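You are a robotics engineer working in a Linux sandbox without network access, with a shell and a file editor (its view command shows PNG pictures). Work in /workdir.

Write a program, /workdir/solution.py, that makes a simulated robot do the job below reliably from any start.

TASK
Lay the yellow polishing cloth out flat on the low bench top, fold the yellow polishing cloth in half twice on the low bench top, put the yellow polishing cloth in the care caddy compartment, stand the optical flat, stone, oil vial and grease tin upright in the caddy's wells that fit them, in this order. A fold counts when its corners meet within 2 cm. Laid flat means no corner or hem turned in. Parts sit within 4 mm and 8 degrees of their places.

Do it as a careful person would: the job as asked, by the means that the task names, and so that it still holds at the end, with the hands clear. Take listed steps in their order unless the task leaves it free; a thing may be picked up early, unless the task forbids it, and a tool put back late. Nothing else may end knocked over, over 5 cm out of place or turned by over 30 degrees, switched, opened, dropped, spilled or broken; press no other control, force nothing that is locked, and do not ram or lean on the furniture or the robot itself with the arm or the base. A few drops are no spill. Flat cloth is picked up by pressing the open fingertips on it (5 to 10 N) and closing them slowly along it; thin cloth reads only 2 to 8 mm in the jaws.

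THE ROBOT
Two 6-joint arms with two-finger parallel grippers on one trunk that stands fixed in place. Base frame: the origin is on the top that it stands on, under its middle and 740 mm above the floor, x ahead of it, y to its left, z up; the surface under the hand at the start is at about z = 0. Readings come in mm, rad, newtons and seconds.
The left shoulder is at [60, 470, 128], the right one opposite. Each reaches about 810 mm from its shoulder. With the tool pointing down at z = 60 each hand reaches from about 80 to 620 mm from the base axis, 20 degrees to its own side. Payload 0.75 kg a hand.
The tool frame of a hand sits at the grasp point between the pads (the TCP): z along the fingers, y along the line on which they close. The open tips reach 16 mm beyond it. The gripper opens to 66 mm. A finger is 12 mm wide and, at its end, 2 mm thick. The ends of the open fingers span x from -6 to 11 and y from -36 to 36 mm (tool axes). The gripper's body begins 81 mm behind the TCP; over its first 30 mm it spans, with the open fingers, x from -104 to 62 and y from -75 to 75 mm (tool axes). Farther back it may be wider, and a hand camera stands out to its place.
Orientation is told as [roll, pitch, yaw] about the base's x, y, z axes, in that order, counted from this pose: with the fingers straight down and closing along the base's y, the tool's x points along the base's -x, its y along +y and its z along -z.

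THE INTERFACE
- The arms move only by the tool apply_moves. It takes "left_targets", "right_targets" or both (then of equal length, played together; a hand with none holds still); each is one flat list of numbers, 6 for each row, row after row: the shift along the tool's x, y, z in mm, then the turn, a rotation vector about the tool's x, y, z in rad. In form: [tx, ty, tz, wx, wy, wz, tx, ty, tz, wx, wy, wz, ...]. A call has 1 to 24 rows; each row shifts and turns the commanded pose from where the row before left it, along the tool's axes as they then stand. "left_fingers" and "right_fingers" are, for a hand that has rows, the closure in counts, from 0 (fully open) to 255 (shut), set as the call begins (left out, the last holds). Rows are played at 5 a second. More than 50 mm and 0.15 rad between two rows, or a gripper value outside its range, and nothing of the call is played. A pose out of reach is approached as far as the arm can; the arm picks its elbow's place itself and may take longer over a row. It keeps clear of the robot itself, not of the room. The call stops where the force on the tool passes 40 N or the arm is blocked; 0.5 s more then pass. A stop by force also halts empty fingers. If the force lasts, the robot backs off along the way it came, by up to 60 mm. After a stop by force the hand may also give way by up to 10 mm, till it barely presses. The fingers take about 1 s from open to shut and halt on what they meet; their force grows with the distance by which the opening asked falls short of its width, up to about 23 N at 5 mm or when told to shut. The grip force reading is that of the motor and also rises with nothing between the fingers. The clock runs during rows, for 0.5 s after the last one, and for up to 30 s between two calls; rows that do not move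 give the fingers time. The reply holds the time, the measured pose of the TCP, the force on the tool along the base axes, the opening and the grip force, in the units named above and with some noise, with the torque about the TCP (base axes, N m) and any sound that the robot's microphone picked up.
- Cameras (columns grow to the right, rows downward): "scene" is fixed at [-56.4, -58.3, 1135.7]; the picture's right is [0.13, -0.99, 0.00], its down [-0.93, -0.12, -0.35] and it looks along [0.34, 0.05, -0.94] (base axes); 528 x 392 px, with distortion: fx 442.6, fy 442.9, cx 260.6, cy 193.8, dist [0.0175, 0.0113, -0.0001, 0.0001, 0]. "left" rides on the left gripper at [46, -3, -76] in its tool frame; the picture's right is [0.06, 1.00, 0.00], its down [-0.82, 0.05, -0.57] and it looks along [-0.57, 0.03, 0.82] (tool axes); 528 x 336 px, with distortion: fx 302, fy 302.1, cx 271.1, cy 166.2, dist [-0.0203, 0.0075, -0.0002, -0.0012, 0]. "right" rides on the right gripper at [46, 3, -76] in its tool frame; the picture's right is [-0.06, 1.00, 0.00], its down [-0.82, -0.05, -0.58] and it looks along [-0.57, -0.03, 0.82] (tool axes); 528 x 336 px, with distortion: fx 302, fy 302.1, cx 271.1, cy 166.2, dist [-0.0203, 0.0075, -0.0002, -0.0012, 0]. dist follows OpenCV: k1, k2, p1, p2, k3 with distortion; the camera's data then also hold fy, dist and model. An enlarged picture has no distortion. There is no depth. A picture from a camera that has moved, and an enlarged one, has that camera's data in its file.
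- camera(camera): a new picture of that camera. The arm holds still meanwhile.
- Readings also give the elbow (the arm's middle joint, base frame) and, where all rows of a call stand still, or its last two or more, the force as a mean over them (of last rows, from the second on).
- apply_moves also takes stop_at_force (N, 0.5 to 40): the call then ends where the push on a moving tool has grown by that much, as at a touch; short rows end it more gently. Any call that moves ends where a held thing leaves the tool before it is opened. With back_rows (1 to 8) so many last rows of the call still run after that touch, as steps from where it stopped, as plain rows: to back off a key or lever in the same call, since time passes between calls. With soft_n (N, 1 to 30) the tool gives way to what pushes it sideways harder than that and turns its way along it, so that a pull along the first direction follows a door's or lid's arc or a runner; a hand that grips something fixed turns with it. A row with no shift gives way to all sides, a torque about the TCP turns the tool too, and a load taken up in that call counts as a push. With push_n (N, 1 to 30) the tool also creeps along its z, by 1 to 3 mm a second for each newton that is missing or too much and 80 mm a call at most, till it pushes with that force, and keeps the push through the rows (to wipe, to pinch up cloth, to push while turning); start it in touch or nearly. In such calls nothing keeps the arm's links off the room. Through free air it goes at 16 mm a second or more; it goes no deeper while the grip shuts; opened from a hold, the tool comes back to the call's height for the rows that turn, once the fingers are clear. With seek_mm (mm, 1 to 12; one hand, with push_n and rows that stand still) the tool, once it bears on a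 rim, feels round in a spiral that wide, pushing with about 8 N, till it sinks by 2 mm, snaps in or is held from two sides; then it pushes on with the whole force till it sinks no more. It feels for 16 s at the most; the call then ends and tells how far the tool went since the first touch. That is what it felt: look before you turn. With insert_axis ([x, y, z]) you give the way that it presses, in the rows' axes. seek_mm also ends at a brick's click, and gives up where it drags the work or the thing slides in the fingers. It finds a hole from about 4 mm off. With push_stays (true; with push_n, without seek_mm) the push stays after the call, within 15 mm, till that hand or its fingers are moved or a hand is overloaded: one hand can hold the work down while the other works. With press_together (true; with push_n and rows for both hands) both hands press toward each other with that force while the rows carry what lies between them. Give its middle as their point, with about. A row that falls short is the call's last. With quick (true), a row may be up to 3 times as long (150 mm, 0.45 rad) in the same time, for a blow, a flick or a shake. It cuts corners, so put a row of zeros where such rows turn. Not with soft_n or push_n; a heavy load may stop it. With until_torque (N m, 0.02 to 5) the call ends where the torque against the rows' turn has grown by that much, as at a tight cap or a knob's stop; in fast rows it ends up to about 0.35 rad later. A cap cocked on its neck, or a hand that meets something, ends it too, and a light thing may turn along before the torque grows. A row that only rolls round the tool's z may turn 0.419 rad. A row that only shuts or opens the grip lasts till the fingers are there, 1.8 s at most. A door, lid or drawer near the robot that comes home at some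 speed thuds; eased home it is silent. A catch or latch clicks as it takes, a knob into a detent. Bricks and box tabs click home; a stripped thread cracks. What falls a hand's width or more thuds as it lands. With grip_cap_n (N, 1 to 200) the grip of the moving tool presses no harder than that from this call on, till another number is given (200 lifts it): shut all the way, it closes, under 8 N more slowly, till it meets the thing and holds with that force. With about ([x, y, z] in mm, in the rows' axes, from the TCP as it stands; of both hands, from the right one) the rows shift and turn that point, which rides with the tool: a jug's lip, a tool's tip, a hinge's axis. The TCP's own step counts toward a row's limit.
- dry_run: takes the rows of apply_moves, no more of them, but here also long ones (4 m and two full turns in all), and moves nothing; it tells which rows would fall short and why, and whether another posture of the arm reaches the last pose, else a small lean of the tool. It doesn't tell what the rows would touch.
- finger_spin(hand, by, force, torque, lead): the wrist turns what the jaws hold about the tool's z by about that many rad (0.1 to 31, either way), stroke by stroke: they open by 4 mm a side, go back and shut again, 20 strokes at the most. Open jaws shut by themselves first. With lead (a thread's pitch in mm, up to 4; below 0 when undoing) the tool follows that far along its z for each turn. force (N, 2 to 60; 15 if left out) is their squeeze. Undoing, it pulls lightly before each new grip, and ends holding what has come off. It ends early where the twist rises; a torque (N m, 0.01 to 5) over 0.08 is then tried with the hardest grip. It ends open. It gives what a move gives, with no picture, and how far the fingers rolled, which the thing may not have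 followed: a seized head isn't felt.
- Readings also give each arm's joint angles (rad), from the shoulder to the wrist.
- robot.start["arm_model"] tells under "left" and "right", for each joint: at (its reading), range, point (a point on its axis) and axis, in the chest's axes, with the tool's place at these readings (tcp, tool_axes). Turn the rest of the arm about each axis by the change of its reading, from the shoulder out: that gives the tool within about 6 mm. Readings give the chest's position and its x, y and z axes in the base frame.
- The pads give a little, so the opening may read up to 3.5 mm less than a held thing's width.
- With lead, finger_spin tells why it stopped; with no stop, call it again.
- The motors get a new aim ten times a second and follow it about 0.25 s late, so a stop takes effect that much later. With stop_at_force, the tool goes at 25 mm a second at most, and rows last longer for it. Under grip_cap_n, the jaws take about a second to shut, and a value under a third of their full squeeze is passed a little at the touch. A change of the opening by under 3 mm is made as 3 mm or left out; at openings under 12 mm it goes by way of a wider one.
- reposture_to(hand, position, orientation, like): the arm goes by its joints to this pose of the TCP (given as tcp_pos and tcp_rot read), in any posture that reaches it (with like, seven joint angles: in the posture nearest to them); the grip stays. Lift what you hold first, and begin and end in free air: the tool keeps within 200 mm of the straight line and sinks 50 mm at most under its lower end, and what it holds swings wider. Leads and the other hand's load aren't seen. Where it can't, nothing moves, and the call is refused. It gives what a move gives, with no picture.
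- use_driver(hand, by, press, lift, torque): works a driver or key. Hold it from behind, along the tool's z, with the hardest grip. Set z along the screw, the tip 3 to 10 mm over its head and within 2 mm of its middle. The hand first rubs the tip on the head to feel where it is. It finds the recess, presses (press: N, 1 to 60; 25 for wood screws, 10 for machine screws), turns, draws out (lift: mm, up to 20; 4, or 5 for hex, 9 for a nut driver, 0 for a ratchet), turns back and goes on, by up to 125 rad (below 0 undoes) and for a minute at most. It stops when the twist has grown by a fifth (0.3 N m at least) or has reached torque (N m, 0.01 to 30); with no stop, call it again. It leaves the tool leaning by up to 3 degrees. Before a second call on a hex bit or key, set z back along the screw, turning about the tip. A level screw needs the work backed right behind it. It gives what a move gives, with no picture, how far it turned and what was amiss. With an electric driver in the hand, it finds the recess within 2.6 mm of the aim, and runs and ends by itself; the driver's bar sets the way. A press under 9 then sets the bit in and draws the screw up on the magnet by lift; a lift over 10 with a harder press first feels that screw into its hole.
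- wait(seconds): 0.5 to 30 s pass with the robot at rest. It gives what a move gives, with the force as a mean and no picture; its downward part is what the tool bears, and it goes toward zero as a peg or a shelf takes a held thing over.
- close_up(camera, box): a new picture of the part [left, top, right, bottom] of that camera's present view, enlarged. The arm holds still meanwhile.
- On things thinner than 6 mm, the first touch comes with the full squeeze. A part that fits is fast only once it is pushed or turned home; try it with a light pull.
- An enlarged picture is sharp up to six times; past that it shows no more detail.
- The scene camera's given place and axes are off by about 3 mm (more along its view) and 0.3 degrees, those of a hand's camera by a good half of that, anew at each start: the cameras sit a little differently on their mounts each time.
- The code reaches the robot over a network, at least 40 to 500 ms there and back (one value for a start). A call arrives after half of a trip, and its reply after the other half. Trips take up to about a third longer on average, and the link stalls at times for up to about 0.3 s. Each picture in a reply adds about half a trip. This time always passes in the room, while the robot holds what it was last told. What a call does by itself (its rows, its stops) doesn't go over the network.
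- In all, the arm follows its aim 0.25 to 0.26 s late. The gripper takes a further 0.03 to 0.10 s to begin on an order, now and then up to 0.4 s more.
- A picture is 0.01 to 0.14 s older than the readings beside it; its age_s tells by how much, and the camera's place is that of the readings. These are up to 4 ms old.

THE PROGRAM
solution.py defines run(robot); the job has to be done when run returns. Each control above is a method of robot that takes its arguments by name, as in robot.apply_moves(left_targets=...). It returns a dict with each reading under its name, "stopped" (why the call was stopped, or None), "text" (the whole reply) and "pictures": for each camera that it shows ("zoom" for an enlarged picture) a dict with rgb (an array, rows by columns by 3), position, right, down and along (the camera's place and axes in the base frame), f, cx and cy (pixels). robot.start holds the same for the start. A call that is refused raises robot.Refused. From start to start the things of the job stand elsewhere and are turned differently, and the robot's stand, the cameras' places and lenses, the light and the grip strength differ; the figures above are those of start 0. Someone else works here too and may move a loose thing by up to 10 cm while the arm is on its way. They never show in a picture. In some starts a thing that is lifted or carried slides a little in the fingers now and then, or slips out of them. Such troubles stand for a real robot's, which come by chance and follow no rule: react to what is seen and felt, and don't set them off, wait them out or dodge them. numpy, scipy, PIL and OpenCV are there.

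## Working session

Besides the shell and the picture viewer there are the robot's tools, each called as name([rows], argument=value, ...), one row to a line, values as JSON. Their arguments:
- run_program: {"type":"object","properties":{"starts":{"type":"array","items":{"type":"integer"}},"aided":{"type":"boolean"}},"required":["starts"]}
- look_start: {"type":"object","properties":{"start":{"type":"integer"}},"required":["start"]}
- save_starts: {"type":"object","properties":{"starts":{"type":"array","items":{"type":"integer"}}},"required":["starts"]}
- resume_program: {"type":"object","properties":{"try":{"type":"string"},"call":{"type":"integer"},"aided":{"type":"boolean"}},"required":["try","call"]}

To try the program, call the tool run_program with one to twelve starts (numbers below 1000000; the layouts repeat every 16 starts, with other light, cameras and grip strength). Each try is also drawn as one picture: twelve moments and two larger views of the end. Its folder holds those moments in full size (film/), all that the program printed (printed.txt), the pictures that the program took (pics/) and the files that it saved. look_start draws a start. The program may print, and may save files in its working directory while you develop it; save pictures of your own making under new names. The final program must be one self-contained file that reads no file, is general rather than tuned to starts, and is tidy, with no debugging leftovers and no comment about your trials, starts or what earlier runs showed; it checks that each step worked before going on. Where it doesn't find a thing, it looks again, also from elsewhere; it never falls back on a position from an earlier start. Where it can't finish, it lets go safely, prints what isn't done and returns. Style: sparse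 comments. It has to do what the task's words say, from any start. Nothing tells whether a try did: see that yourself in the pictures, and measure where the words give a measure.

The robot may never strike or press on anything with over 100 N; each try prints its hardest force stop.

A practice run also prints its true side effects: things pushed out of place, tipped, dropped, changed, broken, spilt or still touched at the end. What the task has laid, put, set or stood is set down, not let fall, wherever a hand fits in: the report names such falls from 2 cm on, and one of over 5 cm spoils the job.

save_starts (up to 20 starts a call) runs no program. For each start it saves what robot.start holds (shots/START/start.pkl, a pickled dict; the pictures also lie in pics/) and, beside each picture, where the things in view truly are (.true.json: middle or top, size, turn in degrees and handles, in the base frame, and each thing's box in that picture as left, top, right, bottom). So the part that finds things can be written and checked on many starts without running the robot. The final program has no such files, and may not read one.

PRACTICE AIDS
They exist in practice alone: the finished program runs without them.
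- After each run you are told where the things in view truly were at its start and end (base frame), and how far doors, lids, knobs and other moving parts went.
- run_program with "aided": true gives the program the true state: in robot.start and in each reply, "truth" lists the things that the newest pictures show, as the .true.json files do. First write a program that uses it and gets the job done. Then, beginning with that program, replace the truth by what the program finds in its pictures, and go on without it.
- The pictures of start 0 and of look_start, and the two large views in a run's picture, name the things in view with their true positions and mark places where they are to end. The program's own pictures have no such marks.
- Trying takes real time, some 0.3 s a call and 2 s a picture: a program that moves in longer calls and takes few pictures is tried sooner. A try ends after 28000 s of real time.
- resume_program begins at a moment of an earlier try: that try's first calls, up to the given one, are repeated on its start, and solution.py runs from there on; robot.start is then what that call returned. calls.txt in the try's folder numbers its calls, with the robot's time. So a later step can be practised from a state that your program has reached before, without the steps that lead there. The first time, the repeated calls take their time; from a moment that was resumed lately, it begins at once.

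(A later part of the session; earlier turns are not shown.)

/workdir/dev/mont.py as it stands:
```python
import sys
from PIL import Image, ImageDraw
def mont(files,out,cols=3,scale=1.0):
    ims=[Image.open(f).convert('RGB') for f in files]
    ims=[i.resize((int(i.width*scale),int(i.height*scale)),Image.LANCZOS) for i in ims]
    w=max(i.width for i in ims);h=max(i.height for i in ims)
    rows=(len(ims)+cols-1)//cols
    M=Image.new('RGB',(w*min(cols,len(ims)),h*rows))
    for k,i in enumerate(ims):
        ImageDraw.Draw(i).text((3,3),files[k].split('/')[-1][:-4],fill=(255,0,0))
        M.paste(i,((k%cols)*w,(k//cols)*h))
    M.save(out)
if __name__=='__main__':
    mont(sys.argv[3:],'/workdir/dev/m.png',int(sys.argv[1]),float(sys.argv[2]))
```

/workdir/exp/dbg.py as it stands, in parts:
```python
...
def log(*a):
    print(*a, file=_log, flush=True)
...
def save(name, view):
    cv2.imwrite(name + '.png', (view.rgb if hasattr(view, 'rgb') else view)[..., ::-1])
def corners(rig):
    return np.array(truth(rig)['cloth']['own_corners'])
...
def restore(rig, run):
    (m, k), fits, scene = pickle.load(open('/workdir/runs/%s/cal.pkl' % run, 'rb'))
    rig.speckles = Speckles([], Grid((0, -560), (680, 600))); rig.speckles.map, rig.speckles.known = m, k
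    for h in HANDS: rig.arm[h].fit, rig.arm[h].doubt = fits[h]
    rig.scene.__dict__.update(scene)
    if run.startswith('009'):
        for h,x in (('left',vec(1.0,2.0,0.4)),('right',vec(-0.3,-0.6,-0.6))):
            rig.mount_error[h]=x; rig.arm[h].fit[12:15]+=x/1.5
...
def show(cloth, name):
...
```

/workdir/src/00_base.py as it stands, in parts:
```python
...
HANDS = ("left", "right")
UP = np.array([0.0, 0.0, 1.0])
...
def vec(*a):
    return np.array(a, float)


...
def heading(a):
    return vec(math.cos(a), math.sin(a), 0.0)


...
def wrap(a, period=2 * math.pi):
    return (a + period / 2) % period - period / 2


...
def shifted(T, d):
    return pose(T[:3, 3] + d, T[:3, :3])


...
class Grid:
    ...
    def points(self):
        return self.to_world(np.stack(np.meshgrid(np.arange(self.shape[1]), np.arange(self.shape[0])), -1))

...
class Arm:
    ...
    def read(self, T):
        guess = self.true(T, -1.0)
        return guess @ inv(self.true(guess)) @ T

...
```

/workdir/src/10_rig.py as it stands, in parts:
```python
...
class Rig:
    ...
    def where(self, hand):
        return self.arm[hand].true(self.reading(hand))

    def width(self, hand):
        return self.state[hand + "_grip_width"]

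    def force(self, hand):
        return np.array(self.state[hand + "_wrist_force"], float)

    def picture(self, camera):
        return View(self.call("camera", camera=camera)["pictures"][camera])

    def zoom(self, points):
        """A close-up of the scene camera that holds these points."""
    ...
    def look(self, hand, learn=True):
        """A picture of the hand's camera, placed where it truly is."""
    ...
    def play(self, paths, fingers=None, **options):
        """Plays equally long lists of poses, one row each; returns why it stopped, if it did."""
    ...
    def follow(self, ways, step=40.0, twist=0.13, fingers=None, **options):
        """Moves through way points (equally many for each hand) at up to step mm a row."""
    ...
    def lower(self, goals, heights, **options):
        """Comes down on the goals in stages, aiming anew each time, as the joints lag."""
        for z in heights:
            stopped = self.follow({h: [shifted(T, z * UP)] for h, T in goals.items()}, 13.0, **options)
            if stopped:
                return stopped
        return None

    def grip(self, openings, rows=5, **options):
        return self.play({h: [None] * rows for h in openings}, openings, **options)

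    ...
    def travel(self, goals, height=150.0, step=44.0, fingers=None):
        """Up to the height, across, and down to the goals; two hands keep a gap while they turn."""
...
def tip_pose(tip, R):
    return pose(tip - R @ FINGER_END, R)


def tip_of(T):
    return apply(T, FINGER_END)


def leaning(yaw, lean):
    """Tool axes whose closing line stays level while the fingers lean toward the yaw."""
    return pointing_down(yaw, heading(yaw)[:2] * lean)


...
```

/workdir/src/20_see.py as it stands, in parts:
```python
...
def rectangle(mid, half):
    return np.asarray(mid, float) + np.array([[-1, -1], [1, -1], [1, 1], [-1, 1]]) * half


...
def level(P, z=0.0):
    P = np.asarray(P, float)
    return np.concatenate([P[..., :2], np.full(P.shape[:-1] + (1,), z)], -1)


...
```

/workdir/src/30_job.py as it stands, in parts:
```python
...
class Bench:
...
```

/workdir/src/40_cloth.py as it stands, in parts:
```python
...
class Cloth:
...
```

```bash
cd /workdir && cat src/40_cloth.py exp/dbg.py exp/e22.py exp/e26.py build.py dev/lib.py
```

```text
# ---------------------------------------------------------------- the cloth

SIDE = 313.0
PINCH = 48.0


class Cloth:
    def __init__(self, bench, left_limit):
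        self.bench, self.rig = bench, bench.rig
        self.left_limit = left_limit
        self.outline = None

    def look(self):
        rough = Outline(self.bench.overview(), self.bench.white)
        if rough.area < 5000:
            raise Failed("the cloth is not to be seen")
        self.view = self.rig.zoom(np.vstack([level(rough.points + d, z) for d in (-20, 20) for z in (0, 10)]))
        self.outline = Outline(self.view, self.bench.white)
        return self.outline

    def pinch_pose(self, hand, spot, along, free=0.0, later=()):
        """The best pose to pinch a ridge that runs along this bearing, give or take free."""
        arm, best = self.rig.arm[hand], (-np.inf, None)
        for off in np.linspace(-free, free, 7 if free else 1):
            for yaw in (along + off, along + off + math.pi):
                for lean in np.arange(-0.7, 0.71, 0.1):
                    T = tip_pose(at(spot, 0), leaning(yaw, lean))
                    comfort = ease(arm, [T, shifted(T, 50 * UP)])
                    score = 8 * comfort - 0.5 * abs(lean) - 0.4 * abs(off) - 0.15 * abs(arm.inverse(T)[0][5])
                    if comfort > 0 and score > best[0]:
                        best = (score, T)
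        return best

    def pinch(self, goals, opening=PINCH):
        rig = self.rig
        rig.travel({h: shifted(T, 50 * UP) for h, T in goals.items()}, 130, fingers={h: opening for h in goals})
        rig.lower(goals, (20, 8))
        rig.play({h: [None] * 6 for h in goals}, push_n=7)
        rig.grip({h: 0 for h in goals}, 6, push_n=7)
        log("  pinch", [(h, tip_of(rig.where(h)) - tip_of(T), rig.width(h)) for h, T in goals.items()])
        stopped = rig.follow({h: [shifted(T, 35 * UP)] for h, T in goals.items()}, 12)
        log("  lifted", stopped, [(h, tip_of(rig.where(h))[2], rig.width(h)) for h, T in goals.items()])
        return not stopped and self.holds(goals)

    def holds(self, hands):
        return all(self.rig.width(h) > 0.7 for h in hands)

    def carry(self, ways, step=25.0, **options):
        """Moves the fingertips through (place, tool axes) stations, leaning where reach demands it."""
        rig, paths = self.rig, {}
        for hand, stations in ways.items():
            arm, paths[hand] = rig.arm[hand], []
            last = pose(tip_of(rig.where(hand)), rig.where(hand)[:3, :3])
            for tip, R in stations:
                goal = pose(tip, R)
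                for s in (0.25, 0.5, 0.75, 1.0):
                    M = between(last, goal, s)
                    paths[hand].append(stretch_to(arm, M[:3, 3], M[:3, :3]))
                last = goal
        stopped = rig.follow(paths, step, **options)
        if stopped:
            log("  carry", stopped)
        return not stopped and self.holds(ways)

    def let_go(self, hands, away=(0, 0, 0)):
        rig = self.rig
        rig.grip({h: 36 for h in hands}, 3)
        self.carry({h: [(tip_of(rig.where(h)) + 80 * UP + away, rig.where(h)[:3, :3])] for h in hands}, 20)

    def facing(self, hand, tip):
        return pointing_down(bearing(tip - self.rig.arm[hand].shoulder))

    def trail(self, hand, T, tail, head):
        """Lifts the cloth by one pinch and draws it out on the bench from tail to head."""
        if self.pinch({hand: T}):
            start, way = tip_of(T), unit(at(head - tail, 0))
            reach = SIDE * math.sqrt(2)
            high = self.rig.arm[hand].shoulder + 470 * unit(at(tail - self.rig.arm[hand].shoulder[:2], 0))
            stations = [at(start + 0.3 * (high - start), 220), at(high, reach + 20), at(tail, reach - 20),
                        at(head, 50) - 50 * way, at(head, 12)]
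            self.carry({hand: [(p, self.facing(hand, p)) for p in stations]}, 28)
        self.let_go([hand])

    def spread(self, goals, body, span):
        """Lifts the cloth by two pinches, and lays it down in the work space, its body trailing."""
        rig = self.rig
        if self.pinch(goals):
            tips = {h: tip_of(T) for h, T in goals.items()}
            line = bearing(tips["left"] - tips["right"])
            swing = turn([0, 0, wrap(math.pi / 2 - line)])
            way = -np.sign((swing @ at(body, 0))[0])
            now = norm(tips["left"] - tips["right"])
            mid = (tips["left"] + tips["right"]) / 2
            y = self.left_limit - max(span, SIDE - 30) / 2 - 25
            upright = {h: pointing_down(bearing(-T[:3, 0])) for h, T in goals.items()}

            def stations(places):
                return {h: [(vec(x, y + s * width / 2, z), swing @ upright[h]) for x, z, width in places]
                        for h, s in zip(HANDS, (1, -1))}

            x = 320 - way * 140
            ok = self.carry({h: [(at(tips[h], 130), upright[h])] for h in HANDS}) and self.carry(stations([(x, 350, now)]))
            if ok:
                log("  up", now, span, norm(tip_of(rig.where("left")) - tip_of(rig.where("right"))), rig.force("left"), rig.force("right"))
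                self.carry(stations([(x, 350, span)]), 10)
                log("  wide", norm(tip_of(rig.where("left")) - tip_of(rig.where("right"))), rig.force("left"), rig.force("right"))
                self.carry(stations([(x - way * 20, 290, span), (x + way * 230, 50, span), (x + way * 290, 10, span)]))
        self.let_go(HANDS)

    def pair_plan(self, a, b):
        shape = self.outline
        u = unit(b["at"] - a["at"])
        spots = [shape.hold_near(a["at"], u, PINCH), shape.hold_near(b["at"], -u, PINCH)]
        u = unit(spots[1] - spots[0])
        side = vec(-u[1], u[0])
        body = side * np.sign((shape.mid - spots[0]) @ side)
        best = (-np.inf,)
        for order in (spots, spots[::-1]):
            poses = [self.pinch_pose(h, p, bearing(u)) for h, p in zip(HANDS, order)]
            score = poses[0][0] + poses[1][0] + unit(order[0] - order[1])[1]
            if score > best[0]:
                best = (score, {h: p[1] for h, p in zip(HANDS, poses)}, body, norm(spots[1] - spots[0]))
        return best[1:]

    def flatten_step(self, turn_no):
        shape = self.outline
        tips = shape.tips()
        square = lambda t: abs(t["angle"] - math.pi / 2) < 0.3 and t["blunt"] < 0.5
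        length = max(norm(a["at"] - b["at"]) for a in tips for b in tips)
        options = []
        for a in tips:
            for b in tips:
                d = norm(a["at"] - b["at"])
                if a["index"] < b["index"] and SIDE - 35 < d < SIDE + 70:
                    edge = max(min(a["ahead"], b["behind"]), min(b["ahead"], a["behind"])) > d - 25
                    score = 2 * edge + square(a) + square(b) - abs(d - SIDE) / 40 - max(a["angle"], b["angle"]) / 2
                    options.append((score, a, b, d, edge))
        if turn_no >= 2:
            for score, a, b, d, edge in sorted(options, key=lambda o: -o[0]):
                plan = self.pair_plan(a, b)
                log(" pair", round(score, 2), a["at"], b["at"], round(d), edge, bool(plan))
                if plan:
                    return self.spread(plan[0], plan[1], plan[2] + 5)
        choices = []
        for t in tips:
            spot = shape.hold_near(t["at"], t["inward"], PINCH)
            for hand in HANDS:
                score, T = self.pinch_pose(hand, spot, bearing(t["inward"]), 0.6)
                if T is not None:
                    fresh = min(norm(t["at"] - self.head), 250) / 100 if turn_no else -t["at"][1] / 100
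                    choices.append((fresh + square(t) - t["angle"] - t["blunt"] + 0.3 * score + 0.3 * (hand == "right"), hand, T, t))
        _, hand, T, t = max(choices, key=lambda c: c[0])
        y = self.left_limit
        tail, self.head = (vec(330, y - 200), vec(470, y + 200)) if hand == "left" else (vec(170, y - 70), vec(470, y - 410))
        log(" single", hand, t["at"], t["angle"])
        self.trail(hand, T, tail, self.head)
import pickle, time
np.set_printoptions(precision=1, suppress=True, linewidth=200)
_log = open('log.txt', 'a')
def log(*a):
    print(*a, file=_log, flush=True)
def truth(rig):
    return {t['name'].split()[-1]: t for t in rig.state.get('truth', [])}
def dump(name, obj):
    pickle.dump(obj, open(name + '.pkl', 'wb'))
def save(name, view):
    cv2.imwrite(name + '.png', (view.rgb if hasattr(view, 'rgb') else view)[..., ::-1])
def corners(rig):
    return np.array(truth(rig)['cloth']['own_corners'])
def calibrate(rig):
    rig.park()
    views = rig.tiles((60, -470), (620, 540))
    rig.speckles = Speckles(views, Grid((0, -560), (680, 600)))
    log('tiles', len(views)); dump('tiles', ([v.__dict__ for v in views], rig.scene.__dict__, truth(rig)))
    for h, sg in (('left', 1), ('right', -1)):
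        for p, yaw, lean in (((400, 170, 120), -0.2, (0, 0)), ((260, 60, 90), -1.6, (0.1, -0.3)), ((200, 120, 120), -0.4, (-.2, .1))) if h == 'left' else (((180, -100, 110), 1.6, (0, 0)), ((260, 60, 100), 0.3, (0.1, 0.4)), ((230, -20, 90), 2.2, (0.3, 0.1))):
            T = pose(vec(*p), pointing_down(yaw, lean))
            rig.travel({h: T})
            before = rig.where(h)
            v = rig.look(h)
            log(h, v.fixed, rig.where(h)[:3, 3] - before[:3, 3], round(rig.arm[h].uncertainty(T),1))
        rig.park(h)
    dump('cal', ((rig.speckles.map, rig.speckles.known), {h: (rig.arm[h].fit, rig.arm[h].doubt) for h in HANDS}, rig.scene.__dict__))
def restore(rig, run):
    (m, k), fits, scene = pickle.load(open('/workdir/runs/%s/cal.pkl' % run, 'rb'))
    rig.speckles = Speckles([], Grid((0, -560), (680, 600))); rig.speckles.map, rig.speckles.known = m, k
    for h in HANDS: rig.arm[h].fit, rig.arm[h].doubt = fits[h]
    rig.scene.__dict__.update(scene)
    if run.startswith('009'):
        for h,x in (('left',vec(1.0,2.0,0.4)),('right',vec(-0.3,-0.6,-0.6))):
            rig.mount_error[h]=x; rig.arm[h].fit[12:15]+=x/1.5
def box(c, a, b=None, zs=(0,)):
    b = a if b is None else b
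    return np.array([[c[0] + i * a, c[1] + j * b, z] for i in (-1, 1) for j in (-1, 1) for z in zs])
def show(cloth, name):
    rig = cloth.rig; sh = cloth.outline
    g = Grid(sh.mid - 240, sh.mid + 240, 1.0)
    im = g.warp(cloth.view, cloth.view.rgb, 2)
    for t in sh.tips():
        c = tuple(g.to_cell(t['at']).astype(int).tolist()); cv2.circle(im, c, 5, (255, 0, 0), 1)
    if truth(rig):
        C = corners(rig)
        for k, c in enumerate(C): cv2.drawMarker(im, tuple(g.to_cell(c).astype(int).tolist()), (0, 0, 255), cv2.MARKER_CROSS, 9, 2)
        log(name, C.astype(int).tolist(), 'sides', np.linalg.norm(C - np.roll(C, -1, 0), axis=1), truth(rig)['cloth']['lies_open'], 'top', truth(rig)['cloth']['top_z'])
    log(name, 'area', round(sh.area), 't', rig.state['time_s'], 'call', rig.calls)
    save(name, im[::-1, ::-1])
    dump(name, (cloth.view.__dict__, cloth.bench.white, truth(rig)))
_call = Rig.call
def _counted(self, name, **a):
    self.calls = getattr(self, 'calls', 0) + 1
    return _call(self, name, **a)
Rig.call = _counted
def true_left_limit(rig):
    T = truth(rig); b = T['board']
    ys = [apply(flat_pose(*b['centre'][:2], math.radians(b['yaw'])), level(rectangle((0, 0), vec(130, 40))))[:, 1].min()]
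    ys += [T[n]['centre'][1] - 38 for n in ('flat', 'stone', 'vial', 'tin') if n in T]
    return min(170, min(ys) - 15)
_play = Rig.play
def _checked(self, paths, fingers=None, **o):
    s = _play(self, paths, fingers, **o)
    for h, p in paths.items():
        if p[-1] is not None and not s and norm(p[-1][:3, 3] - self.where(h)[:3, 3]) > 30:
            log('SHORT', h, p[-1][:3, 3], self.where(h)[:3, 3], 'call', self.calls, [l for l in self.state['text'].split('\n') if not l.startswith(('left', 'right', 'chest', 'time', 'truth'))][:3])
    return s
Rig.play = _checked
def tilt(rig,h):
    return round(math.degrees(rig.where(h)[2,1]),2)
def press(rig,goals,opening,push,**o):
    rig.travel({h: shifted(T, 50 * UP) for h, T in goals.items()}, 130, fingers={h: opening for h in goals})
    rig.lower(goals,(26,14,6))
    log("  near", [(tip_of(rig.where(h)) - tip_of(T),tilt(rig,h)) for h, T in goals.items()])
    rig.play({h: [None] * 6 for h in goals}, push_n=push,**o)
    log("  pressed", [(tip_of(rig.where(h)) - tip_of(T), rig.force(h),tilt(rig,h)) for h, T in goals.items()])
def rect(cloth,name):
    sh=cloth.look(); show(cloth,name)
    r=cv2.minAreaRect(sh.points.astype(np.float32)); log('rect',np.r_[r[0],r[1],r[2]]); return r
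def quad(sh):
    return sorted([t['at'] for t in sh.tips()],key=lambda p:-p[0])
def fold1(cloth,V):
    rig=cloth.rig
    sh=cloth.look(); P=quad(sh)
    a,b=sorted(P[:2],key=lambda p:-p[1]); c,d=sorted(P[-2:],key=lambda p:-p[1])
    l,r=(a+c)/2+(V['b1'],0),(b+d)/2+(V['b1'],0); u=unit(r-l); log('flat',corners(rig).tolist(),a,b,c,d)
    goals={'left':tip_pose(at(l+14*u,0),leaning(bearing(u),0)),'right':tip_pose(at(r-14*u,0),leaning(bearing(-u),0))}
    press(rig,goals,48,7); rig.grip({h:0 for h in HANDS},6,push_n=7)
    save('p1',rig.zoom(level(sh.mid+rectangle((0,0),170)))); log('  shut',corners(rig).tolist(),[rig.width(h) for h in HANDS],[tip_of(rig.where(h)) for h in HANDS])
    tips={h:tip_of(T) for h,T in goals.items()}; mid=sum(tips.values())/2; swing=math.pi/2-wrap(bearing(-u)-math.pi/2); tail=vec(335,90,0); way=vec(0,-1,0)
    def st(places): return {h:[(p+turn([0,0,swing*k])@(tips[h]-mid),turn([0,0,swing*k])@T[:3,:3]) for p,k in places] for h,T in goals.items()}
    cloth.carry(st([(mid+185*UP,0)]+[(mid+(tail-mid)*k+185*UP,k) for k in (0.33,0.67,1)]),20)
    rig.picture('scene'); log('hanging',corners(rig).tolist(),rig.width('left'),rig.width('right'))
    cloth.carry(st([(tail+150*UP,1),(tail+way*125+40*UP,1),(tail+way*175+13*UP,1)]),15)
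    cloth.let_go(HANDS,way*15)
def fold2(cloth,V):
    rig=cloth.rig
    (cx,cy),(w,h),ang=rect(cloth,'c1'); P=cloth.outline.points
    along=wrap(math.radians(ang+(90 if w>h else 0))-math.pi/2,math.pi)+math.pi/2; u=heading(along); v=heading(along-math.pi/2); mid=vec(cx,cy,0)+V['b2']*v
    Q=(level(P)-mid)@np.c_[v,u]; Q=Q[abs(Q[:,0])<25]; hi,lo=np.median(Q[Q[:,1]>0,1]),np.median(Q[Q[:,1]<0,1]); log('hi lo',hi,lo,mid)
    k=V['lean']
    goals={'left':tip_pose(mid+u*(hi-V['hem']-5*math.cos(k))+5*math.sin(k)*UP,leaning(along,-k)),'right':tip_pose(mid+u*(lo+V['fold']),leaning(along+math.pi,0))}
    o={}
    for h in ('left','right') if V.get('each') else ():
        pass
    rig.travel({h: shifted(T, 50 * UP) for h, T in goals.items()}, 130, fingers={h: V['open'] for h in goals})
    rig.lower(goals,(26,14,7))
    for h,T in goals.items():
        o=dict(push_n=V['push'],insert_axis=(T[:3,:3].T@-UP).round(3).tolist())
        rig.play({h:[None]*6},**o)
        log("  pressed", tip_of(rig.where(h)) - tip_of(T), rig.force(h),tilt(rig,h))
        if h=='left': save('w1',rig.picture('left').rgb[::-1,::-1])
        if h=='right': pass
        if V.get('seq'): rig.grip({h:0},6,**o)
    if not V.get('seq'):
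        R=goals['left'][:3,:3]
        rig.grip({h:0 for h in HANDS},6,push_n=V['push'])
    save('w2',rig.picture('left').rgb[::-1,::-1])
    save('p2',rig.zoom(level(mid[:2]+rectangle((0,0),170)))); log('  shut',corners(rig).tolist(),[rig.width(h) for h in HANDS],[tip_of(rig.where(h))-tip_of(T) for h,T in goals.items()])
    tips={h:tip_of(T) for h,T in goals.items()}
    st=lambda places:{h:[(tips[h]+vec(s,0,z),T[:3,:3]) for s,z in places] for h,T in goals.items()}
    cloth.carry(st([(0,60),(0,175),(50,175)]),15)
    rig.picture('scene'); log('hanging',corners(rig).tolist(),rig.width('left'),rig.width('right'))
    cloth.carry(st([(50,140),(-65,40),(-115,12)]),15)
    cloth.let_go(HANDS,vec(-15,0,0))
    rect(cloth,'c2')
def run(robot):
    rig=Rig(robot); restore(rig,'009_start0')
    bench=Bench(rig); cloth=Cloth(bench,170)
    V=eval(open('/workdir/exp/var.txt').read())
    try:
        if V.get('b1'): fold1(cloth,V)
        fold2(cloth,V)
    except Failed as e: log('FAILED',e)
def rect(cloth,name):
    sh=cloth.look(); show(cloth,name)
    r=cv2.minAreaRect(sh.points.astype(np.float32)); log('rect',np.r_[r[0],r[1],r[2]]); return r
def st(rig,name):
    rig.picture('scene'); log('  ',name,corners(rig).astype(int).tolist(),[rig.width(h) for h in HANDS],[tip_of(rig.where(h)) for h in HANDS])
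def run(robot):
    rig=Rig(robot); restore(rig,'009_start0')
    bench=Bench(rig); cloth=Cloth(bench,170)
    V=eval(open('/workdir/exp/var.txt').read())
    try:
        (cx,cy),(w,h),ang=rect(cloth,'c1'); P=cloth.outline.points
        along=wrap(math.radians(ang+(90 if w>h else 0))-math.pi/2,math.pi)+math.pi/2; u=heading(along); v=heading(along-math.pi/2); mid=vec(cx,cy,0)+V['b2']*v
        Q=(level(P)-mid)@np.c_[v,u]; Q=Q[abs(Q[:,0])<25]; hi,lo=np.median(Q[Q[:,1]>0,1]),np.median(Q[Q[:,1]<0,1])
        goals={'left':tip_pose(mid+u*(hi-V['hem']),leaning(along,0)),'right':tip_pose(mid+u*(lo+V['fold']),leaning(along+math.pi,0))}
        rig.travel({h: shifted(T, 45 * UP) for h, T in goals.items()}, 100, fingers={h: 66 for h in goals})
        rig.lower(goals,(20,8))
        for k,(a,b) in enumerate(V['gathers']):
            if k:
                rig.follow({h:[shifted(T,22*UP)] for h,T in goals.items()},13)
                rig.follow({h:[shifted(T,11*UP)] for h,T in goals.items()},13)
                rig.grip({h:a for h in HANDS},3); st(rig,'open')
            rig.play({h:[None]*6 for h in HANDS},push_n=V['push'])
            rig.grip({h:b for h in HANDS},5,push_n=V['push']); st(rig,'gathered')
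        save('w2',rig.picture('left').rgb[::-1,::-1]); save('p2',rig.zoom(level(mid[:2]+rectangle((0,0),170))))
        tips={h:tip_of(T) for h,T in goals.items()}
        def go(places,step=15): rig.follow({h:[tip_pose(tips[h]+s*v+z*UP,turn(-u*k)@T[:3,:3]) for s,z,k in places] for h,T in goals.items()},step)
        go([(0,60,0),(0,160,0),(60,160,0)]); st(rig,'hanging')
        K=V['lean']
        go([(60,120,0),(-40,40,K),(-80,V['z']+4,K)]); go([(-90,V['z'],K)]); st(rig,'laid'); save('p3',rig.zoom(level(mid[:2]+rectangle((0,0),170))))
        rig.grip({h:20 for h in HANDS},3)
        go([(-120,V['z']+12,K),(-150,50,K),(-150,100,K/2)],12)
        rect(cloth,'c2'); save('r2',cloth.view)
    except Failed as e: log('FAILED',e)
import sys,glob
parts=sorted(glob.glob('/workdir/src/*.py'))
s=''.join(open(p).read() for p in parts)
if len(sys.argv)>1:
    s+='\n\n'+open('/workdir/exp/dbg.py').read()+'\n\n'+open(sys.argv[1]).read()
open('/workdir/solution.py','w').write(s)
compile(s,'solution.py','exec')
import glob,pickle,sys,os
src=''.join(open(p).read() for p in sorted(glob.glob('/workdir/src/*.py')))
def log(*a): pass
exec(compile(src,'src','exec'))
np.set_printoptions(precision=2, suppress=True, linewidth=200)
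def mkview(d):
    v=View.__new__(View); v.__dict__.update(d); return v
def sheet(ims,c,out='/workdir/dev/m.png',scale=1.0):
    ims=[cv2.resize(i,None,fx=scale,fy=scale,interpolation=cv2.INTER_AREA) if scale!=1 else i for i in ims]
    h=max(i.shape[0] for i in ims);w=max(i.shape[1] for i in ims)
    M=np.zeros((h*((len(ims)+c-1)//c),w*min(c,len(ims)),3),np.uint8)
    for k,i in enumerate(ims): M[k//c*h:k//c*h+i.shape[0],k%c*w:k%c*w+i.shape[1]]=i
    cv2.imwrite(out,M[...,::-1])
def text(im,s,at=(3,14),col=(255,0,0),size=0.45):
    cv2.putText(im,str(s),tuple(int(a) for a in at),cv2.FONT_HERSHEY_SIMPLEX,size,col,1,cv2.LINE_AA)
```

```bash
cd /workdir && ls runs | tail -30 | tr '\n' ' '; for r in 019 021 022 023 025 030 033; do echo "== $r"; cut -c1-260 runs/${r}_start0/log.txt | head -24; done
```

```text
009_start12 009_start2 009_start3 009_start4 009_start6 010_start0 011_start0 012_start0 013_start0 014_start0 015_start0 016_start0 017_start0 018_start0 019_start0 020_start0 021_start0 022_start0 023_start0 024_start0 025_start0 026_start0 027_start0 028_start0 029_start0 030_start0 031_start0 032_start0 033_start0 034_start0 == 019
(335, 18, 200) f [ 2.  -1.  18.8] z 0.6 w 11.2 bottom [ 22. -31.] top [ 22. -37.] moved [-4.8 -4.5 -0.2]
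(260, 7, 4) f [ 1.1 -2.4 13.8] z 0.4 w 19.4 bottom [20.  1.] top [20.  2.] moved [-1.3  0.3  0. ]
(400, 7, 200) f [-1.6  2.3 11.4] z -0.0 w 10.8 bottom [ -6. -25.] top [ -6. -25.] moved [0.2 0.1 0.1]
== 021
c1 [[501, 59, 3], [182, 54, 1], [177, 57, 2], [489, 63, 2]] sides [319.    5.9 312.1  12.7] 0.52 top 15.0
c1 area 48821 t 471.1 call 3
rect [338.6 -18.9 323.4 157.6   0.4]
182.65185109976204 every row is in reach
  near [(array([ 0.7,  0.6, 11.7]), ([-0.08, 0.21], [0.17, 0.05, -0.01])), (array([-0.4, -1.1, 11.4]), ([-0.06, -0.19], [-0.15, 0.04, 0.04]))]
  pressed [(array([ 2. , -2.6,  0.5]), array([ 0.3,  0.7, 16.2]), ([-0.57, 1.19], [0.2, 0.35, -0.11])), (array([1.3, 2.3, 0.8]), array([ 0.6,  0.4, 16. ]), ([0.55, 0.83], [0.05, 0.42, 0.02]))]
  shut [[479.0, 56.0, 3.0], [203.0, 53.0, 1.0], [199.0, 56.0, 2.0], [466.0, 59.0, 2.0]] [10.8, 8.6] [([-0.58, 1.43], [0.14, 0.04, -0.03]), ([0.54, 1.11], [0.04, 0.07, -0.01])]
hanging [[416.0, -47.0, 3.0], [305.0, -60.0, 5.0], [368.0, 53.0, 16.0], [363.0, 46.0, 32.0]] 10.4 8.0
c2 [[406, -84, 3], [290, -63, 2], [332, 69, 5], [337, 58, 3]] sides [117.9 138.6  12.2 157.9] 0.31 top 34.0
c2 area 29595 t 507.1 call 19
rect [298.7 -41.2 209.3 209.8   1. ]
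  near [(array([-0.2,  1. , 11.9]), ([-0.29, -0.34], [0.12, 0.01, -0.05])), (array([ 0. , -1.7,  8.7]), ([-0.26, -0.34], [0.07, -0.02, 0.01]))]
  pressed [(array([ 0.6, -2.4,  0.4]), array([-0.3, -1.5, 12.2]), ([-0.6, 0.98], [0.18, -0.31, 0.02])), (array([2.1, 1.9, 1. ]), array([-0.4,  0.2,  7.2]), ([0.67, 1.14], [-0.08, -0.04, -0.06]))]
  shut [[405.0, -89.0, 3.0], [290.0, -65.0, 3.0], [341.0, 65.0, 6.0], [335.0, 62.0, 6.0]] [5.6, 7.2] [array([16.8, -2. ,  2.1]), array([18.7,  4.7,  1.6])]
  carry stopped in row 4 (right hand): the held thing left the tool; the commanded pose is now the measured one
hanging [[408.0, -90.0, 3.0], [293.0, -60.0, 2.0], [349.0, 69.0, 7.0], [334.0, 76.0, 1.0]] 2.4 0.0
c3 [[401, -103, 3], [307, -30, 1], [399, 73, 2], [362, 87, 1]] sides [119.  138.1  39.6 194. ] 0.28 top 31.0
c3 area 25726 t 548.0 call 43
rect [309.8 -19.1 177.9 204.2   0.6]
== 022
0 (56, 12, 'fast', 14) [[501, 59, 3], [182, 54, 1], [177, 57, 2], [489, 63, 2]]
SHORT right [295.   37.3  66. ] [293.3  30.3  34.5] call 14 []
   f 13.4 widths [10.6, 10.4] [-25  26  42 -29]
== 023
0 (56, 5, 'fast', 14) [[501, 59, 3], [182, 54, 1], [177, 57, 2], [489, 63, 2]]
   f 7.5 widths [10.8, 10.6] [-26  47  53 -30]
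1 (56, 5, 'slow', 14) [[497, 83, 3], [179, 80, 1], [178, 83, 3], [482, 87, 2]]
   f 6.0 widths [10.4, 10.0] [-22  21  46 -22]
== 025
c1 [[501, 59, 3], [182, 54, 1], [177, 57, 2], [489, 63, 2]] sides [319.    5.9 312.1  12.7] 0.52 top 15.0
c1 area 48821 t 471.1 call 3
rect [338.6 -18.9 323.4 157.6   0.4]
  pressed [(array([ 1.8, -2.4,  0.6]), array([ 1.5, -1.3, 11.4])), (array([1.4, 0.7, 0.7]), array([-0.2,  2.2, 13.7]))]
  shut [[495.0, 57.0, 3.0], [195.0, 47.0, 1.0], [195.0, 52.0, 2.0], [468.0, 68.0, 1.0]] [4.0, 3.6]
hanging [[435.0, -123.0, 2.0], [296.0, -65.0, 1.0], [395.0, 41.0, 9.0], [395.0, 53.0, 39.0]] 3.0 2.0
c2 [[426, -117, 2], [266, -60, 2], [368, 72, 6], [358, 76, 2]] sides [169.8 166.9  11.5 204.6] 0.32 top 45.0
c2 area 29528 t 509.4 call 19
rect [311.5 -38.5 169.4 233.5  16.3]
== 030
flat [[189.0, -159.0, 1.0], [193.0, 159.0, 1.0], [504.0, 158.0, 1.0], [503.0, -151.0, 1.0]] [501.7 152.5] [ 499.6 -153.7] [192.4 153.3] [ 188.6 -160.7]
  near [(array([ 0.5, -0.1,  5.8]), -0.08), (array([-0.6, -0.5,  5.1]), 0.28)]
  pressed [(array([ 1.2, -2. , -0.3]), array([ 0.3, -0.2, 13.8]), 0.43), (array([1.1, 1.6, 1.4]), array([-2.7, -2. , 11.7]), -0.25)]
  shut [[214.0, -161.0, 1.0], [214.0, 157.0, 1.0], [489.0, 160.0, 1.0], [488.0, -151.0, 1.0]] [2.8, 2.8] [array([354.6, 136.3,  -0.4]), array([ 354. , -141.6,    1.3])]
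hanging [[500.0, 85.0, 37.0], [183.0, 102.0, 36.0], [180.0, 102.0, 38.0], [491.0, 92.0, 39.0]] 2.8 2.8
c1 [[496, 54, 2], [179, 49, 1], [174, 52, 2], [486, 62, 1]] sides [317.    5.9 312.2  12.8] 0.51 top 16.0
c1 area 48512 t 474.5 call 23
rect [336.5 -22.  322.7 155.5   1.7]
hi lo 77.187705349746 -76.99882533216072 [343.5 -21.8   0. ]
  pressed [ 0.4 -0.7  0.1] [-1.4  3.1 11.2] -0.13
  pressed [2.7 3.3 1.6] [ 0.   0.6 12.4] 0.59
  shut [[478.0, 57.0, 2.0], [195.0, 48.0, 1.0], [191.0, 52.0, 3.0], [467.0, 63.0, 2.0]] [3.0, 6.8] [array([ 1.2, -2.6, -0. ]), array([1.9, 4.4, 1.5])]
hanging [[445.0, -101.0, 3.0], [319.0, -87.0, 4.0], [391.0, 50.0, 7.0], [390.0, 43.0, 42.0]] 2.8 2.0
c2 [[423, -85, 3], [276, -84, 1], [319, 62, 6], [342, 38, 1]] sides [147.  152.3  33.6 147.3] 0.29 top 45.0
c2 area 27075 t 516.5 call 43
rect [304.3 -41.3 161.9 236.8  27.7]
== 033
c1 [[501, 59, 3], [182, 54, 1], [177, 57, 2], [489, 63, 2]] sides [319.    5.9 312.1  12.7] 0.52 top 15.0
c1 area 48821 t 471.1 call 3
rect [338.6 -18.9 323.4 157.6   0.4]
   gathered [[480, 60, 3], [200, 55, 1], [196, 58, 2], [468, 63, 2]] [29.6, 29.4] [array([337.1,  36.7,   0.3]), array([339.7, -86. ,   1.2])]
   open [[482, 70, 3], [191, 56, 1], [186, 58, 2], [470, 74, 2]] [66.0, 66.0] [array([337.8,  43.6,  10. ]), array([339.4, -88.6,  11. ])]
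   gathered [[485, 62, 3], [200, 48, 1], [198, 49, 2], [471, 66, 2]] [10.2, 3.2] [array([344. ,  33.8,   0.7]), array([344. , -83.1,   1.6])]
   hanging [[435, -41, 2], [336, -12, 1], [386, 41, 10], [395, 51, 22]] [10.0, 3.2] [array([392. ,  39.8, 149.9]), array([394.1, -87.6, 150.6])]
SHORT left [248.4  44.2  26.7] [316.8  45.2  63.2] call 22 []
SHORT right [249.4 -92.1  26.7] [314.5 -90.7  64.7] call 22 []
SHORT left [238.4  44.1  22.7] [316.4  44.3  63.5] call 23 []
SHORT right [239.4 -92.2  22.7] [315. -91.  65.] call 23 []
   laid [[443, -48, 3], [333, -18, 1], [382, 39, 8], [402, 52, 1]] [10.2, 3.0] [array([324. ,  42. ,  49.4]), array([322.8, -88.6,  51. ])]
SHORT left [183.   43.7 115.2] [318.9  48.   63.4] call 27 []
SHORT right [184.  -92.6 115.2] [317.6 -93.   65.1] call 27 []
c2 [[444, -49, 3], [333, -18, 1], [382, 39, 8], [399, 52, 2]] sides [115.3  75.5  22.2 110.6] 0.23 top 65.0
c2 area 20716 t 514.5 call 32
rect [364.1 -22.9 147.2 191.7   6.7]
```

```bash
cd /workdir && for r in 016 017 018 020 031 032; do echo "== $r"; cut -c1-240 runs/${r}_start0/log.txt | head -14; done; cat exp/e18.py | head -40
```

```text
== 016
== 017
0 pressed [1.  2.5 1. ] [ 2.   4.6 12.4]
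shut 5.8 [0.6 2.2 1. ]
SHORT right [295.   34.9  61. ] [293.   28.6  34.8] call 18 []
up 4.0 [-2.2 -7.  18.7]
1 pressed [1.4 3.1 0.9] [ 0.5 -3.1  9.8]
shut 8.4 [0.3 4.1 0.8]
SHORT right [295.   34.9  61. ] [291.5  30.1  35.9] call 36 []
up 8.0 [-3.8 -5.4 19.8]
SHORT right [295.   34.9  66. ] [293.3  29.4  42.6] call 42 []
2 pressed [2.6 3.5 0.7] [ 0.5  1.8 16.1]
shut 7.0 [0.4 6.3 0.7]
SHORT right [295.   34.9  61. ] [293.5  28.2  35.2] call 53 []
up 3.6 [-1.7 -7.3 19.1]
SHORT right [295.   34.9  66. ] [294.6  28.8  40.7] call 59 []
== 018
[0.55, 0.66]
  pressed [('left', array([ 2.9, -4.2,  1.6]), array([-0.6, -0.2,  6. ])), ('right', array([5. , 3.4, 2.5]), array([ 0.1, -1.6, 10.2]))]
  pinch [('left', array([ 1. , -7.5,  1.3]), 8.6), ('right', array([3.3, 5. , 2.3]), 10.0)]
  lifted None [('left', np.float64(23.06842863830955), 3.2), ('right', np.float64(27.866536145245416), 9.2)]
pinched [[470.0, 58.0, 3.0], [202.0, 61.0, 1.0], [199.0, 63.0, 2.0], [430.0, 74.0, 1.0]]
hanging [[394.0, 97.0, 50.0], [371.0, 104.0, 51.0], [372.0, 110.0, 59.0], [388.0, 104.0, 81.0]] 3.2 9.2
c2 [[351, 111, 3], [344, 113, 1], [315, 128, 4], [322, 102, 6]] sides [ 7.5 32.8 27.  30.5] 0.28 top 35.0
c2 area 25676 t 510.9 call 20
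rect [268.2  39.3 175.9 159.3   5.8]
  pressed [('left', array([ 1.2, -4.6,  3.4]), array([-0.9,  0.4, 12.3])), ('right', array([2.8, 4. , 2.1]), array([ 0. ,  0.7, 10.5]))]
  pinch [('left', array([ 1.2, -3.8,  3.5]), 6.0), ('right', array([4.7, 3.1, 2.4]), 9.6)]
  lifted None [('left', np.float64(33.45235588588966), 4.6), ('right', np.float64(29.643722658160918), 8.4)]
pinched [[314.0, 122.0, 5.0], [313.0, 123.0, 1.0], [284.0, 137.0, 4.0], [278.0, 123.0, 7.0]]
hanging [[371.0, 116.0, 59.0], [353.0, 119.0, 54.0], [356.0, 127.0, 71.0], [397.0, 89.0, 112.0]] 4.6 8.4
== 020
[0.45, 0.51]
  pressed [('left', array([ 2.2, -1. ,  0.4]), array([ 2. , -2.8, 15.2])), ('right', array([3.7, 3.5, 3.1]), array([-2.6, -3.1, 11.1]))]
  pinch [('left', array([ 1.4, -1.8,  0.3]), 11.2), ('right', array([4.7, 6.3, 3.3]), 5.2)]
  shut [[457.0, 76.0, 1.0], [208.0, 47.0, 1.0], [205.0, 49.0, 2.0], [452.0, 72.0, 3.0]]
  lifted None [('left', np.float64(20.886127334509446), 4.4), ('right', np.float64(22.636305988710944), 4.8)]
pinched [[440.0, 77.0, 2.0], [203.0, 57.0, 1.0], [200.0, 58.0, 2.0], [429.0, 73.0, 3.0]]
hanging [[396.0, 120.0, 90.0], [363.0, 87.0, 48.0], [365.0, 98.0, 52.0], [392.0, 99.0, 92.0]] 4.4 4.8
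c2 [[313, 123, 2], [344, 92, 1], [327, 106, 1], [326, 103, 3]] sides [43.9 22.   3.7 23.9] 0.27 top 25.0
c2 area 25318 t 514.5 call 21
rect [260.8  31.1 163.6 174.2   0. ]
  pressed [('left', array([ 0.9, -1. ,  1.9]), array([-0.3, -0.6, 14.8])), ('right', array([3.2, 6.2, 2.8]), array([-1.8, -3. , 12.1]))]
  pinch [('left', array([ 3.6, -0.1,  3. ]), 12.6), ('right', array([5.7, 8. , 4. ]), 9.0)]
  shut [[289.0, 126.0, 2.0], [322.0, 95.0, 1.0], [306.0, 109.0, 2.0], [304.0, 107.0, 4.0]]
  lifted None [('left', np.float64(29.052045007684413), 11.6), ('right', np.float64(28.891185911067854), 4.0)]
== 031
c1 [[497, 67, 3], [181, 66, 4], [173, 39, 2], [488, 44, 3]] sides [316.   28.2 315.   24.7] 0.52 top 17.0
c1 area 50787 t 473.2 call 3
rect [335.3 -17.5 323.4 163.6   0.8]
hi lo 81.38545144547217 -79.11888888007964 [342.3 -17.4   0. ]
  pressed [ 0.9 -3.3 -0.3] [-0.3  1.4 10.9] -0.26
  pressed [1.9 2.2 1.5] [-0.4  0.4 13. ] 0.35
  shut [[482.0, 68.0, 3.0], [201.0, 66.0, 4.0], [195.0, 38.0, 2.0], [474.0, 42.0, 3.0]] [2.8, 8.0] [array([-1. , -4.2, -0.3]), array([1.8, 2. , 1.6])]
hanging [[399.0, 58.0, 25.0], [377.0, 70.0, 25.0], [391.0, 39.0, 24.0], [399.0, 14.0, 35.0]] 2.8 7.0
c2 [[376, 63, 7], [351, 56, 1], [328, 66, 1], [380, 19, 1]] sides [26.6 25.1 70.1 44.6] 0.27 top 28.0
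c2 area 24939 t 515.3 call 23
rect [300.4 -20.5 155.9 179.    0. ]
== 032
c1 [[501, 59, 3], [182, 54, 1], [177, 57, 2], [489, 63, 2]] sides [319.    5.9 312.1  12.7] 0.52 top 15.0
c1 area 48821 t 471.1 call 3
rect [338.6 -18.9 323.4 157.6   0.4]
  gathered [[482.0, 59.0, 3.0], [203.0, 60.0, 1.0], [198.0, 62.0, 2.0], [470.0, 63.0, 2.0]] [29.6, 29.2]
[array([332. ,  50.4,   4.1]), array([334.5, -93.9,   5.6])]
  left [[478.0, 66.0, 3.0], [195.0, 59.0, 1.0], [190.0, 61.0, 2.0], [467.0, 70.0, 2.0]]
c2 [[478, 66, 3], [195, 59, 1], [190, 61, 2], [467, 70, 2]] sides [283.1   5.5 277.1  11.7] 0.46 top 30.0
c2 area 43760 t 507.8 call 25
rect [334.7 -12.5 288.3 160.5   1.2]
def slide(rig,h,p,d):
    T=tip_pose(at(p,0),leaning(0.9,0.4*(p[0]>350)))
    rig.travel({h: shifted(T, 40 * UP)}, 100, fingers={h: 0})
    rig.follow({h:[shifted(T,8*UP)]},15)
    ax=(T[:3,:3].T@-UP).round(3).tolist(); rig.play({h:[None]*5},push_n=6,insert_axis=ax)
    rig.follow({h:[shifted(rig.where(h),at(d,0))]},10,push_n=6,insert_axis=ax)
    rig.follow({h:[shifted(rig.where(h),80*UP)]},25)
def run(robot):
    rig=Rig(robot); restore(rig,'009_start0')
    h='right'; rows=[]
    for k,(opening,push,mode,inset) in enumerate(eval(open('/workdir/exp/var.txt').read())):
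        rig.picture('scene'); C=corners(rig); x=295
        y=min(np.interp(x,C[[1,0],0],C[[1,0],1]),np.interp(x,C[[2,3],0],C[[2,3],1]))-2
        log(k,(opening,push,mode,inset),C.astype(int).tolist())
        T=tip_pose(vec(x,y-inset,0),leaning(-math.pi/2,0))
        rig.travel({h: shifted(T, 50 * UP)}, 100, fingers={h: opening})
        rig.travel({'left':pose(vec(x+28,y+85,36),leaning(-math.pi/2-0.3,0.6))},60,fingers={'left':66})
        rig.follow({h:[shifted(T,10*UP)]},15); rig.settle({h:shifted(T,10*UP)},1.5,2)
        rig.play({h:[None]*7},push_n=push); f=rig.force(h)[2]
        ims=[]; ws=[]
        def snap(z):
            v=rig.picture('left'); u=v.project(vec(x,y,z))
            b=[int(np.clip(u[0]-88,0,352)),int(np.clip(u[1]-56,0,224))]
            ims.append(cv2.resize(rig.call('close_up',camera='left',box=b+[b[0]+176,b[1]+112])['pictures']['zoom']['rgb'][::-1,::-1].copy(),None,fx=.7,fy=.7,interpolation=cv2.INTER_AREA)); ws.append(rig.width(h))
        if mode=='slow':
            for o in np.arange(opening-8,8,-8): rig.grip({h:o},1,push_n=push)
        if mode=='cap': rig.grip({h:0},12,push_n=push,grip_cap_n=6); ws.append(rig.width(h))
        if mode=='twice': rig.grip({h:0},5,push_n=push); ws.append(rig.width(h)); rig.grip({h:24},3,push_n=push)
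        rig.grip({h:0},5,push_n=push,grip_cap_n=200); snap(12)
        rig.follow({h:[shifted(T,50*UP)]},10); rig.follow({h:[shifted(T,45*UP)]},10); snap(28)
        log('   f',f,'widths',ws,(corners(rig)-C).astype(int)[:,0])
        rows.append(np.hstack(ims)); save('s%d'%k,rows[-1])
        rig.follow({h:[shifted(T,8*UP)]},10); rig.grip({h:40},3); rig.follow({h:[shifted(T,70*UP)]},20)
        rig.picture('scene'); C=corners(rig)
        rig.travel({'left':pose(vec(330,230,200),leaning(-math.pi/2,0))},100)
        slide(rig,h,C[[0,3]].mean(0)[:2]+(-25,-55),vec(500-C[0,0]+25,0))
        rig.picture('scene'); C=corners(rig)
        slide(rig,h,C[[1,2]].mean(0)[:2]+(25,-55),vec(178-C[1,0]-5,0))
```

```bash
cd /workdir
cat > exp/e28.py <<'E'
def rect(cloth,name):
    sh=cloth.look(); show(cloth,name)
    r=cv2.minAreaRect(sh.points.astype(np.float32)); log('rect',np.r_[r[0],r[1],r[2]]); return r
def st(rig,name):
    rig.picture('scene'); log('  ',name,corners(rig).astype(int).tolist(),[rig.width(h) for h in HANDS],[tip_of(rig.where(h)) for h in HANDS],[rig.force(h)[2] for h in HANDS])
def corner_pose(tip,yaw,k):
    return tip_pose(tip+5*abs(math.sin(k))*UP,leaning(yaw,k))
def run(robot):
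    rig=Rig(robot); restore(rig,'009_start0')
    bench=Bench(rig); cloth=Cloth(bench,170)
    V=eval(open('/workdir/exp/var.txt').read())
    try:
        (cx,cy),(w,h),ang=rect(cloth,'c1'); P=cloth.outline.points
        along=wrap(math.radians(ang+(90 if w>h else 0))-math.pi/2,math.pi)+math.pi/2; u=heading(along); v=heading(along-math.pi/2); mid=vec(cx,cy,0)+V['b2']*v
        Q=(level(P)-mid)@np.c_[v,u]; Q=Q[abs(Q[:,0])<25]; hi,lo=np.median(Q[Q[:,1]>0,1]),np.median(Q[Q[:,1]<0,1])
        yaws={'left':along,'right':along+math.pi}
        tips={'left':mid+u*(hi-V['hem']),'right':mid+u*(lo+V['fold'])}
        goals={h:corner_pose(tips[h],yaws[h],0) for h in HANDS}
        rig.travel({h: shifted(T, 45 * UP) for h, T in goals.items()}, 100, fingers={h: 66 for h in goals})
        rig.lower(goals,(20,8))
        rig.play({h:[None]*8 for h in HANDS},push_n=V['push'])
        rig.grip({h:V['to'] for h in HANDS},5,push_n=V['push']); st(rig,'gathered')
        rig.follow({h:[shifted(T,14*UP)] for h,T in goals.items()},13)
        rig.grip({h:V['to']+6 for h in HANDS},2)
        goals={h:corner_pose(tips[h]+heading(yaws[h])*V['out'],yaws[h],-V['lean']) for h in HANDS}
        rig.follow({h:[shifted(T,20*UP)] for h,T in goals.items()},13)
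        rig.lower(goals,(10,V['z'])); st(rig,'leaned')
        rig.grip({h:0 for h in HANDS},4); st(rig,'shut')
        save('w2',rig.picture('left').rgb[::-1,::-1])
        def go(places,step=15): rig.follow({h:[shifted(T,s*v+z*UP) for s,z in places] for h,T in goals.items()},step)
        go([(0,60),(0,170),(50,170)]); st(rig,'hanging')
        go([(50,135),(-65,35),(-112,10)]); st(rig,'laid'); save('p3',rig.zoom(level(mid[:2]+rectangle((0,0),170))))
        rig.grip({h:30 for h in HANDS},3)
        rig.follow({h:[shifted(T,-125*v+30*UP+30*heading(yaws[h])),shifted(T,-125*v+100*UP+40*heading(yaws[h]))] for h,T in goals.items()},15)
        rect(cloth,'c2'); save('r2',cloth.view)
    except Failed as e: log('FAILED',e)
E
echo "dict(b2=7,hem=18,fold=14,push=7,to=28,lean=0.6,out=0,z=4)" > exp/var.txt; python3 build.py exp/e28.py
```

```text
(no output)
```

resume_program(try="015_start0", call=207, aided=true)

```text
start 0: the program ran to its end; ended at 515 s after 30 calls; force stops 0; side effects: none; picture: runs/035_start0/film.png
truly, at the start (base frame, mm): yellow polishing cloth middle [420.0, 336.0, 20.0], its own corners [[476.0, 338.0, 1.0], [420.0, 444.0, 16.0], [404.0, 343.0, 84.0], [357.0, 239.0, 1.0]], 24% lying open; low bench top top [230.0, -200.0, 0.0], turned 90.0 degrees; care caddy compartment top [417.0, -125.0, 5.0], turned 161.0 degrees; wooden care caddy middle [405.0, -158.0, 11.0], turned 161.0 degrees; round optical flat middle [302.0, 496.0, 34.0], turned -50.0 degrees; red deburring stone middle [232.0, 338.0, 35.0], turned 44.0 degrees; small oil vial middle [245.0, 252.0, 54.0], turned 174.0 degrees; small grease tin middle [267.0, 402.0, 36.0], turned 88.0 degrees; grey care kit board middle [266.0, 375.0, 9.0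], turned 88.0 degrees
truly, at the end (base frame, mm): yellow polishing cloth middle [294.0, -37.0, 11.0], its own corners [[413.0, -46.0, 2.0], [291.0, -58.0, 1.0], [318.0, 59.0, 2.0], [363.0, 56.0, 1.0]], 28% lying open; low bench top top [230.0, -200.0, 0.0], turned 90.0 degrees; care caddy compartment top [417.0, -425.0, 5.0], turned 161.0 degrees; wooden care caddy middle [405.0, -458.0, 11.0], turned 161.0 degrees; round optical flat middle [302.0, 496.0, 34.0], turned -50.0 degrees; red deburring stone middle [232.0, 338.0, 35.0], turned 44.0 degrees; small oil vial middle [245.0, 252.0, 54.0], turned 174.0 degrees; small grease tin middle [267.0, 402.0, 36.0], turned 88.0 degrees; grey care kit board middle [266.0, 375.0, 9.0], turned 88.0 degrees
```

```bash
cd /workdir && cut -c1-260 runs/035_start0/log.txt; cd runs/035_start0; python3 ../../dev/mont.py 3 0.8 w2.png p3.png r2.png
```

```text
c1 [[501, 59, 3], [182, 54, 1], [177, 57, 2], [489, 63, 2]] sides [319.    5.9 312.1  12.7] 0.52 top 15.0
c1 area 48821 t 471.1 call 3
rect [338.6 -18.9 323.4 157.6   0.4]
   gathered [[480, 60, 2], [204, 58, 1], [200, 61, 2], [468, 64, 2]] [28.2, 27.4] [array([344.9,  38.2,   0.2]), array([347.2, -79.8,   1.4])] [np.float64(8.5), np.float64(8.9)]
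   leaned [[482, 60, 3], [195, 61, 1], [190, 64, 2], [470, 64, 2]] [33.8, 33.8] [array([346.9,  40.2,  16.8]), array([346.6, -81.7,  12.5])] [np.float64(2.7), np.float64(1.5)]
   shut [[487, 53, 3], [206, 63, 1], [204, 66, 3], [476, 58, 2]] [11.6, 10.8] [array([346. ,  39.9,  15.5]), array([345.9, -81.6,  11.8])] [np.float64(1.9), np.float64(2.6)]
   hanging [[423, -31, 3], [329, -52, 1], [382, 56, 16], [387, 49, 33]] [11.6, 10.4] [array([391.9,  41.4, 168.9]), array([392.2, -82.1, 167.9])] [np.float64(-1.9), np.float64(-1.9)]
   laid [[412, -57, 2], [291, -58, 1], [326, 58, 2], [370, 51, 1]] [11.6, 10.6] [array([239.8,  40.1,  11. ]), array([244.2, -82.2,  14.4])] [np.float64(0.2), np.float64(1.9)]
c2 [[413, -46, 2], [291, -58, 1], [318, 59, 2], [363, 56, 1]] sides [122.6 120.1  45.1 113.6] 0.28 top 36.0
c2 area 26776 t 514.1 call 30
rect [311.4 -36.3 195.  199.7   4.4]
```

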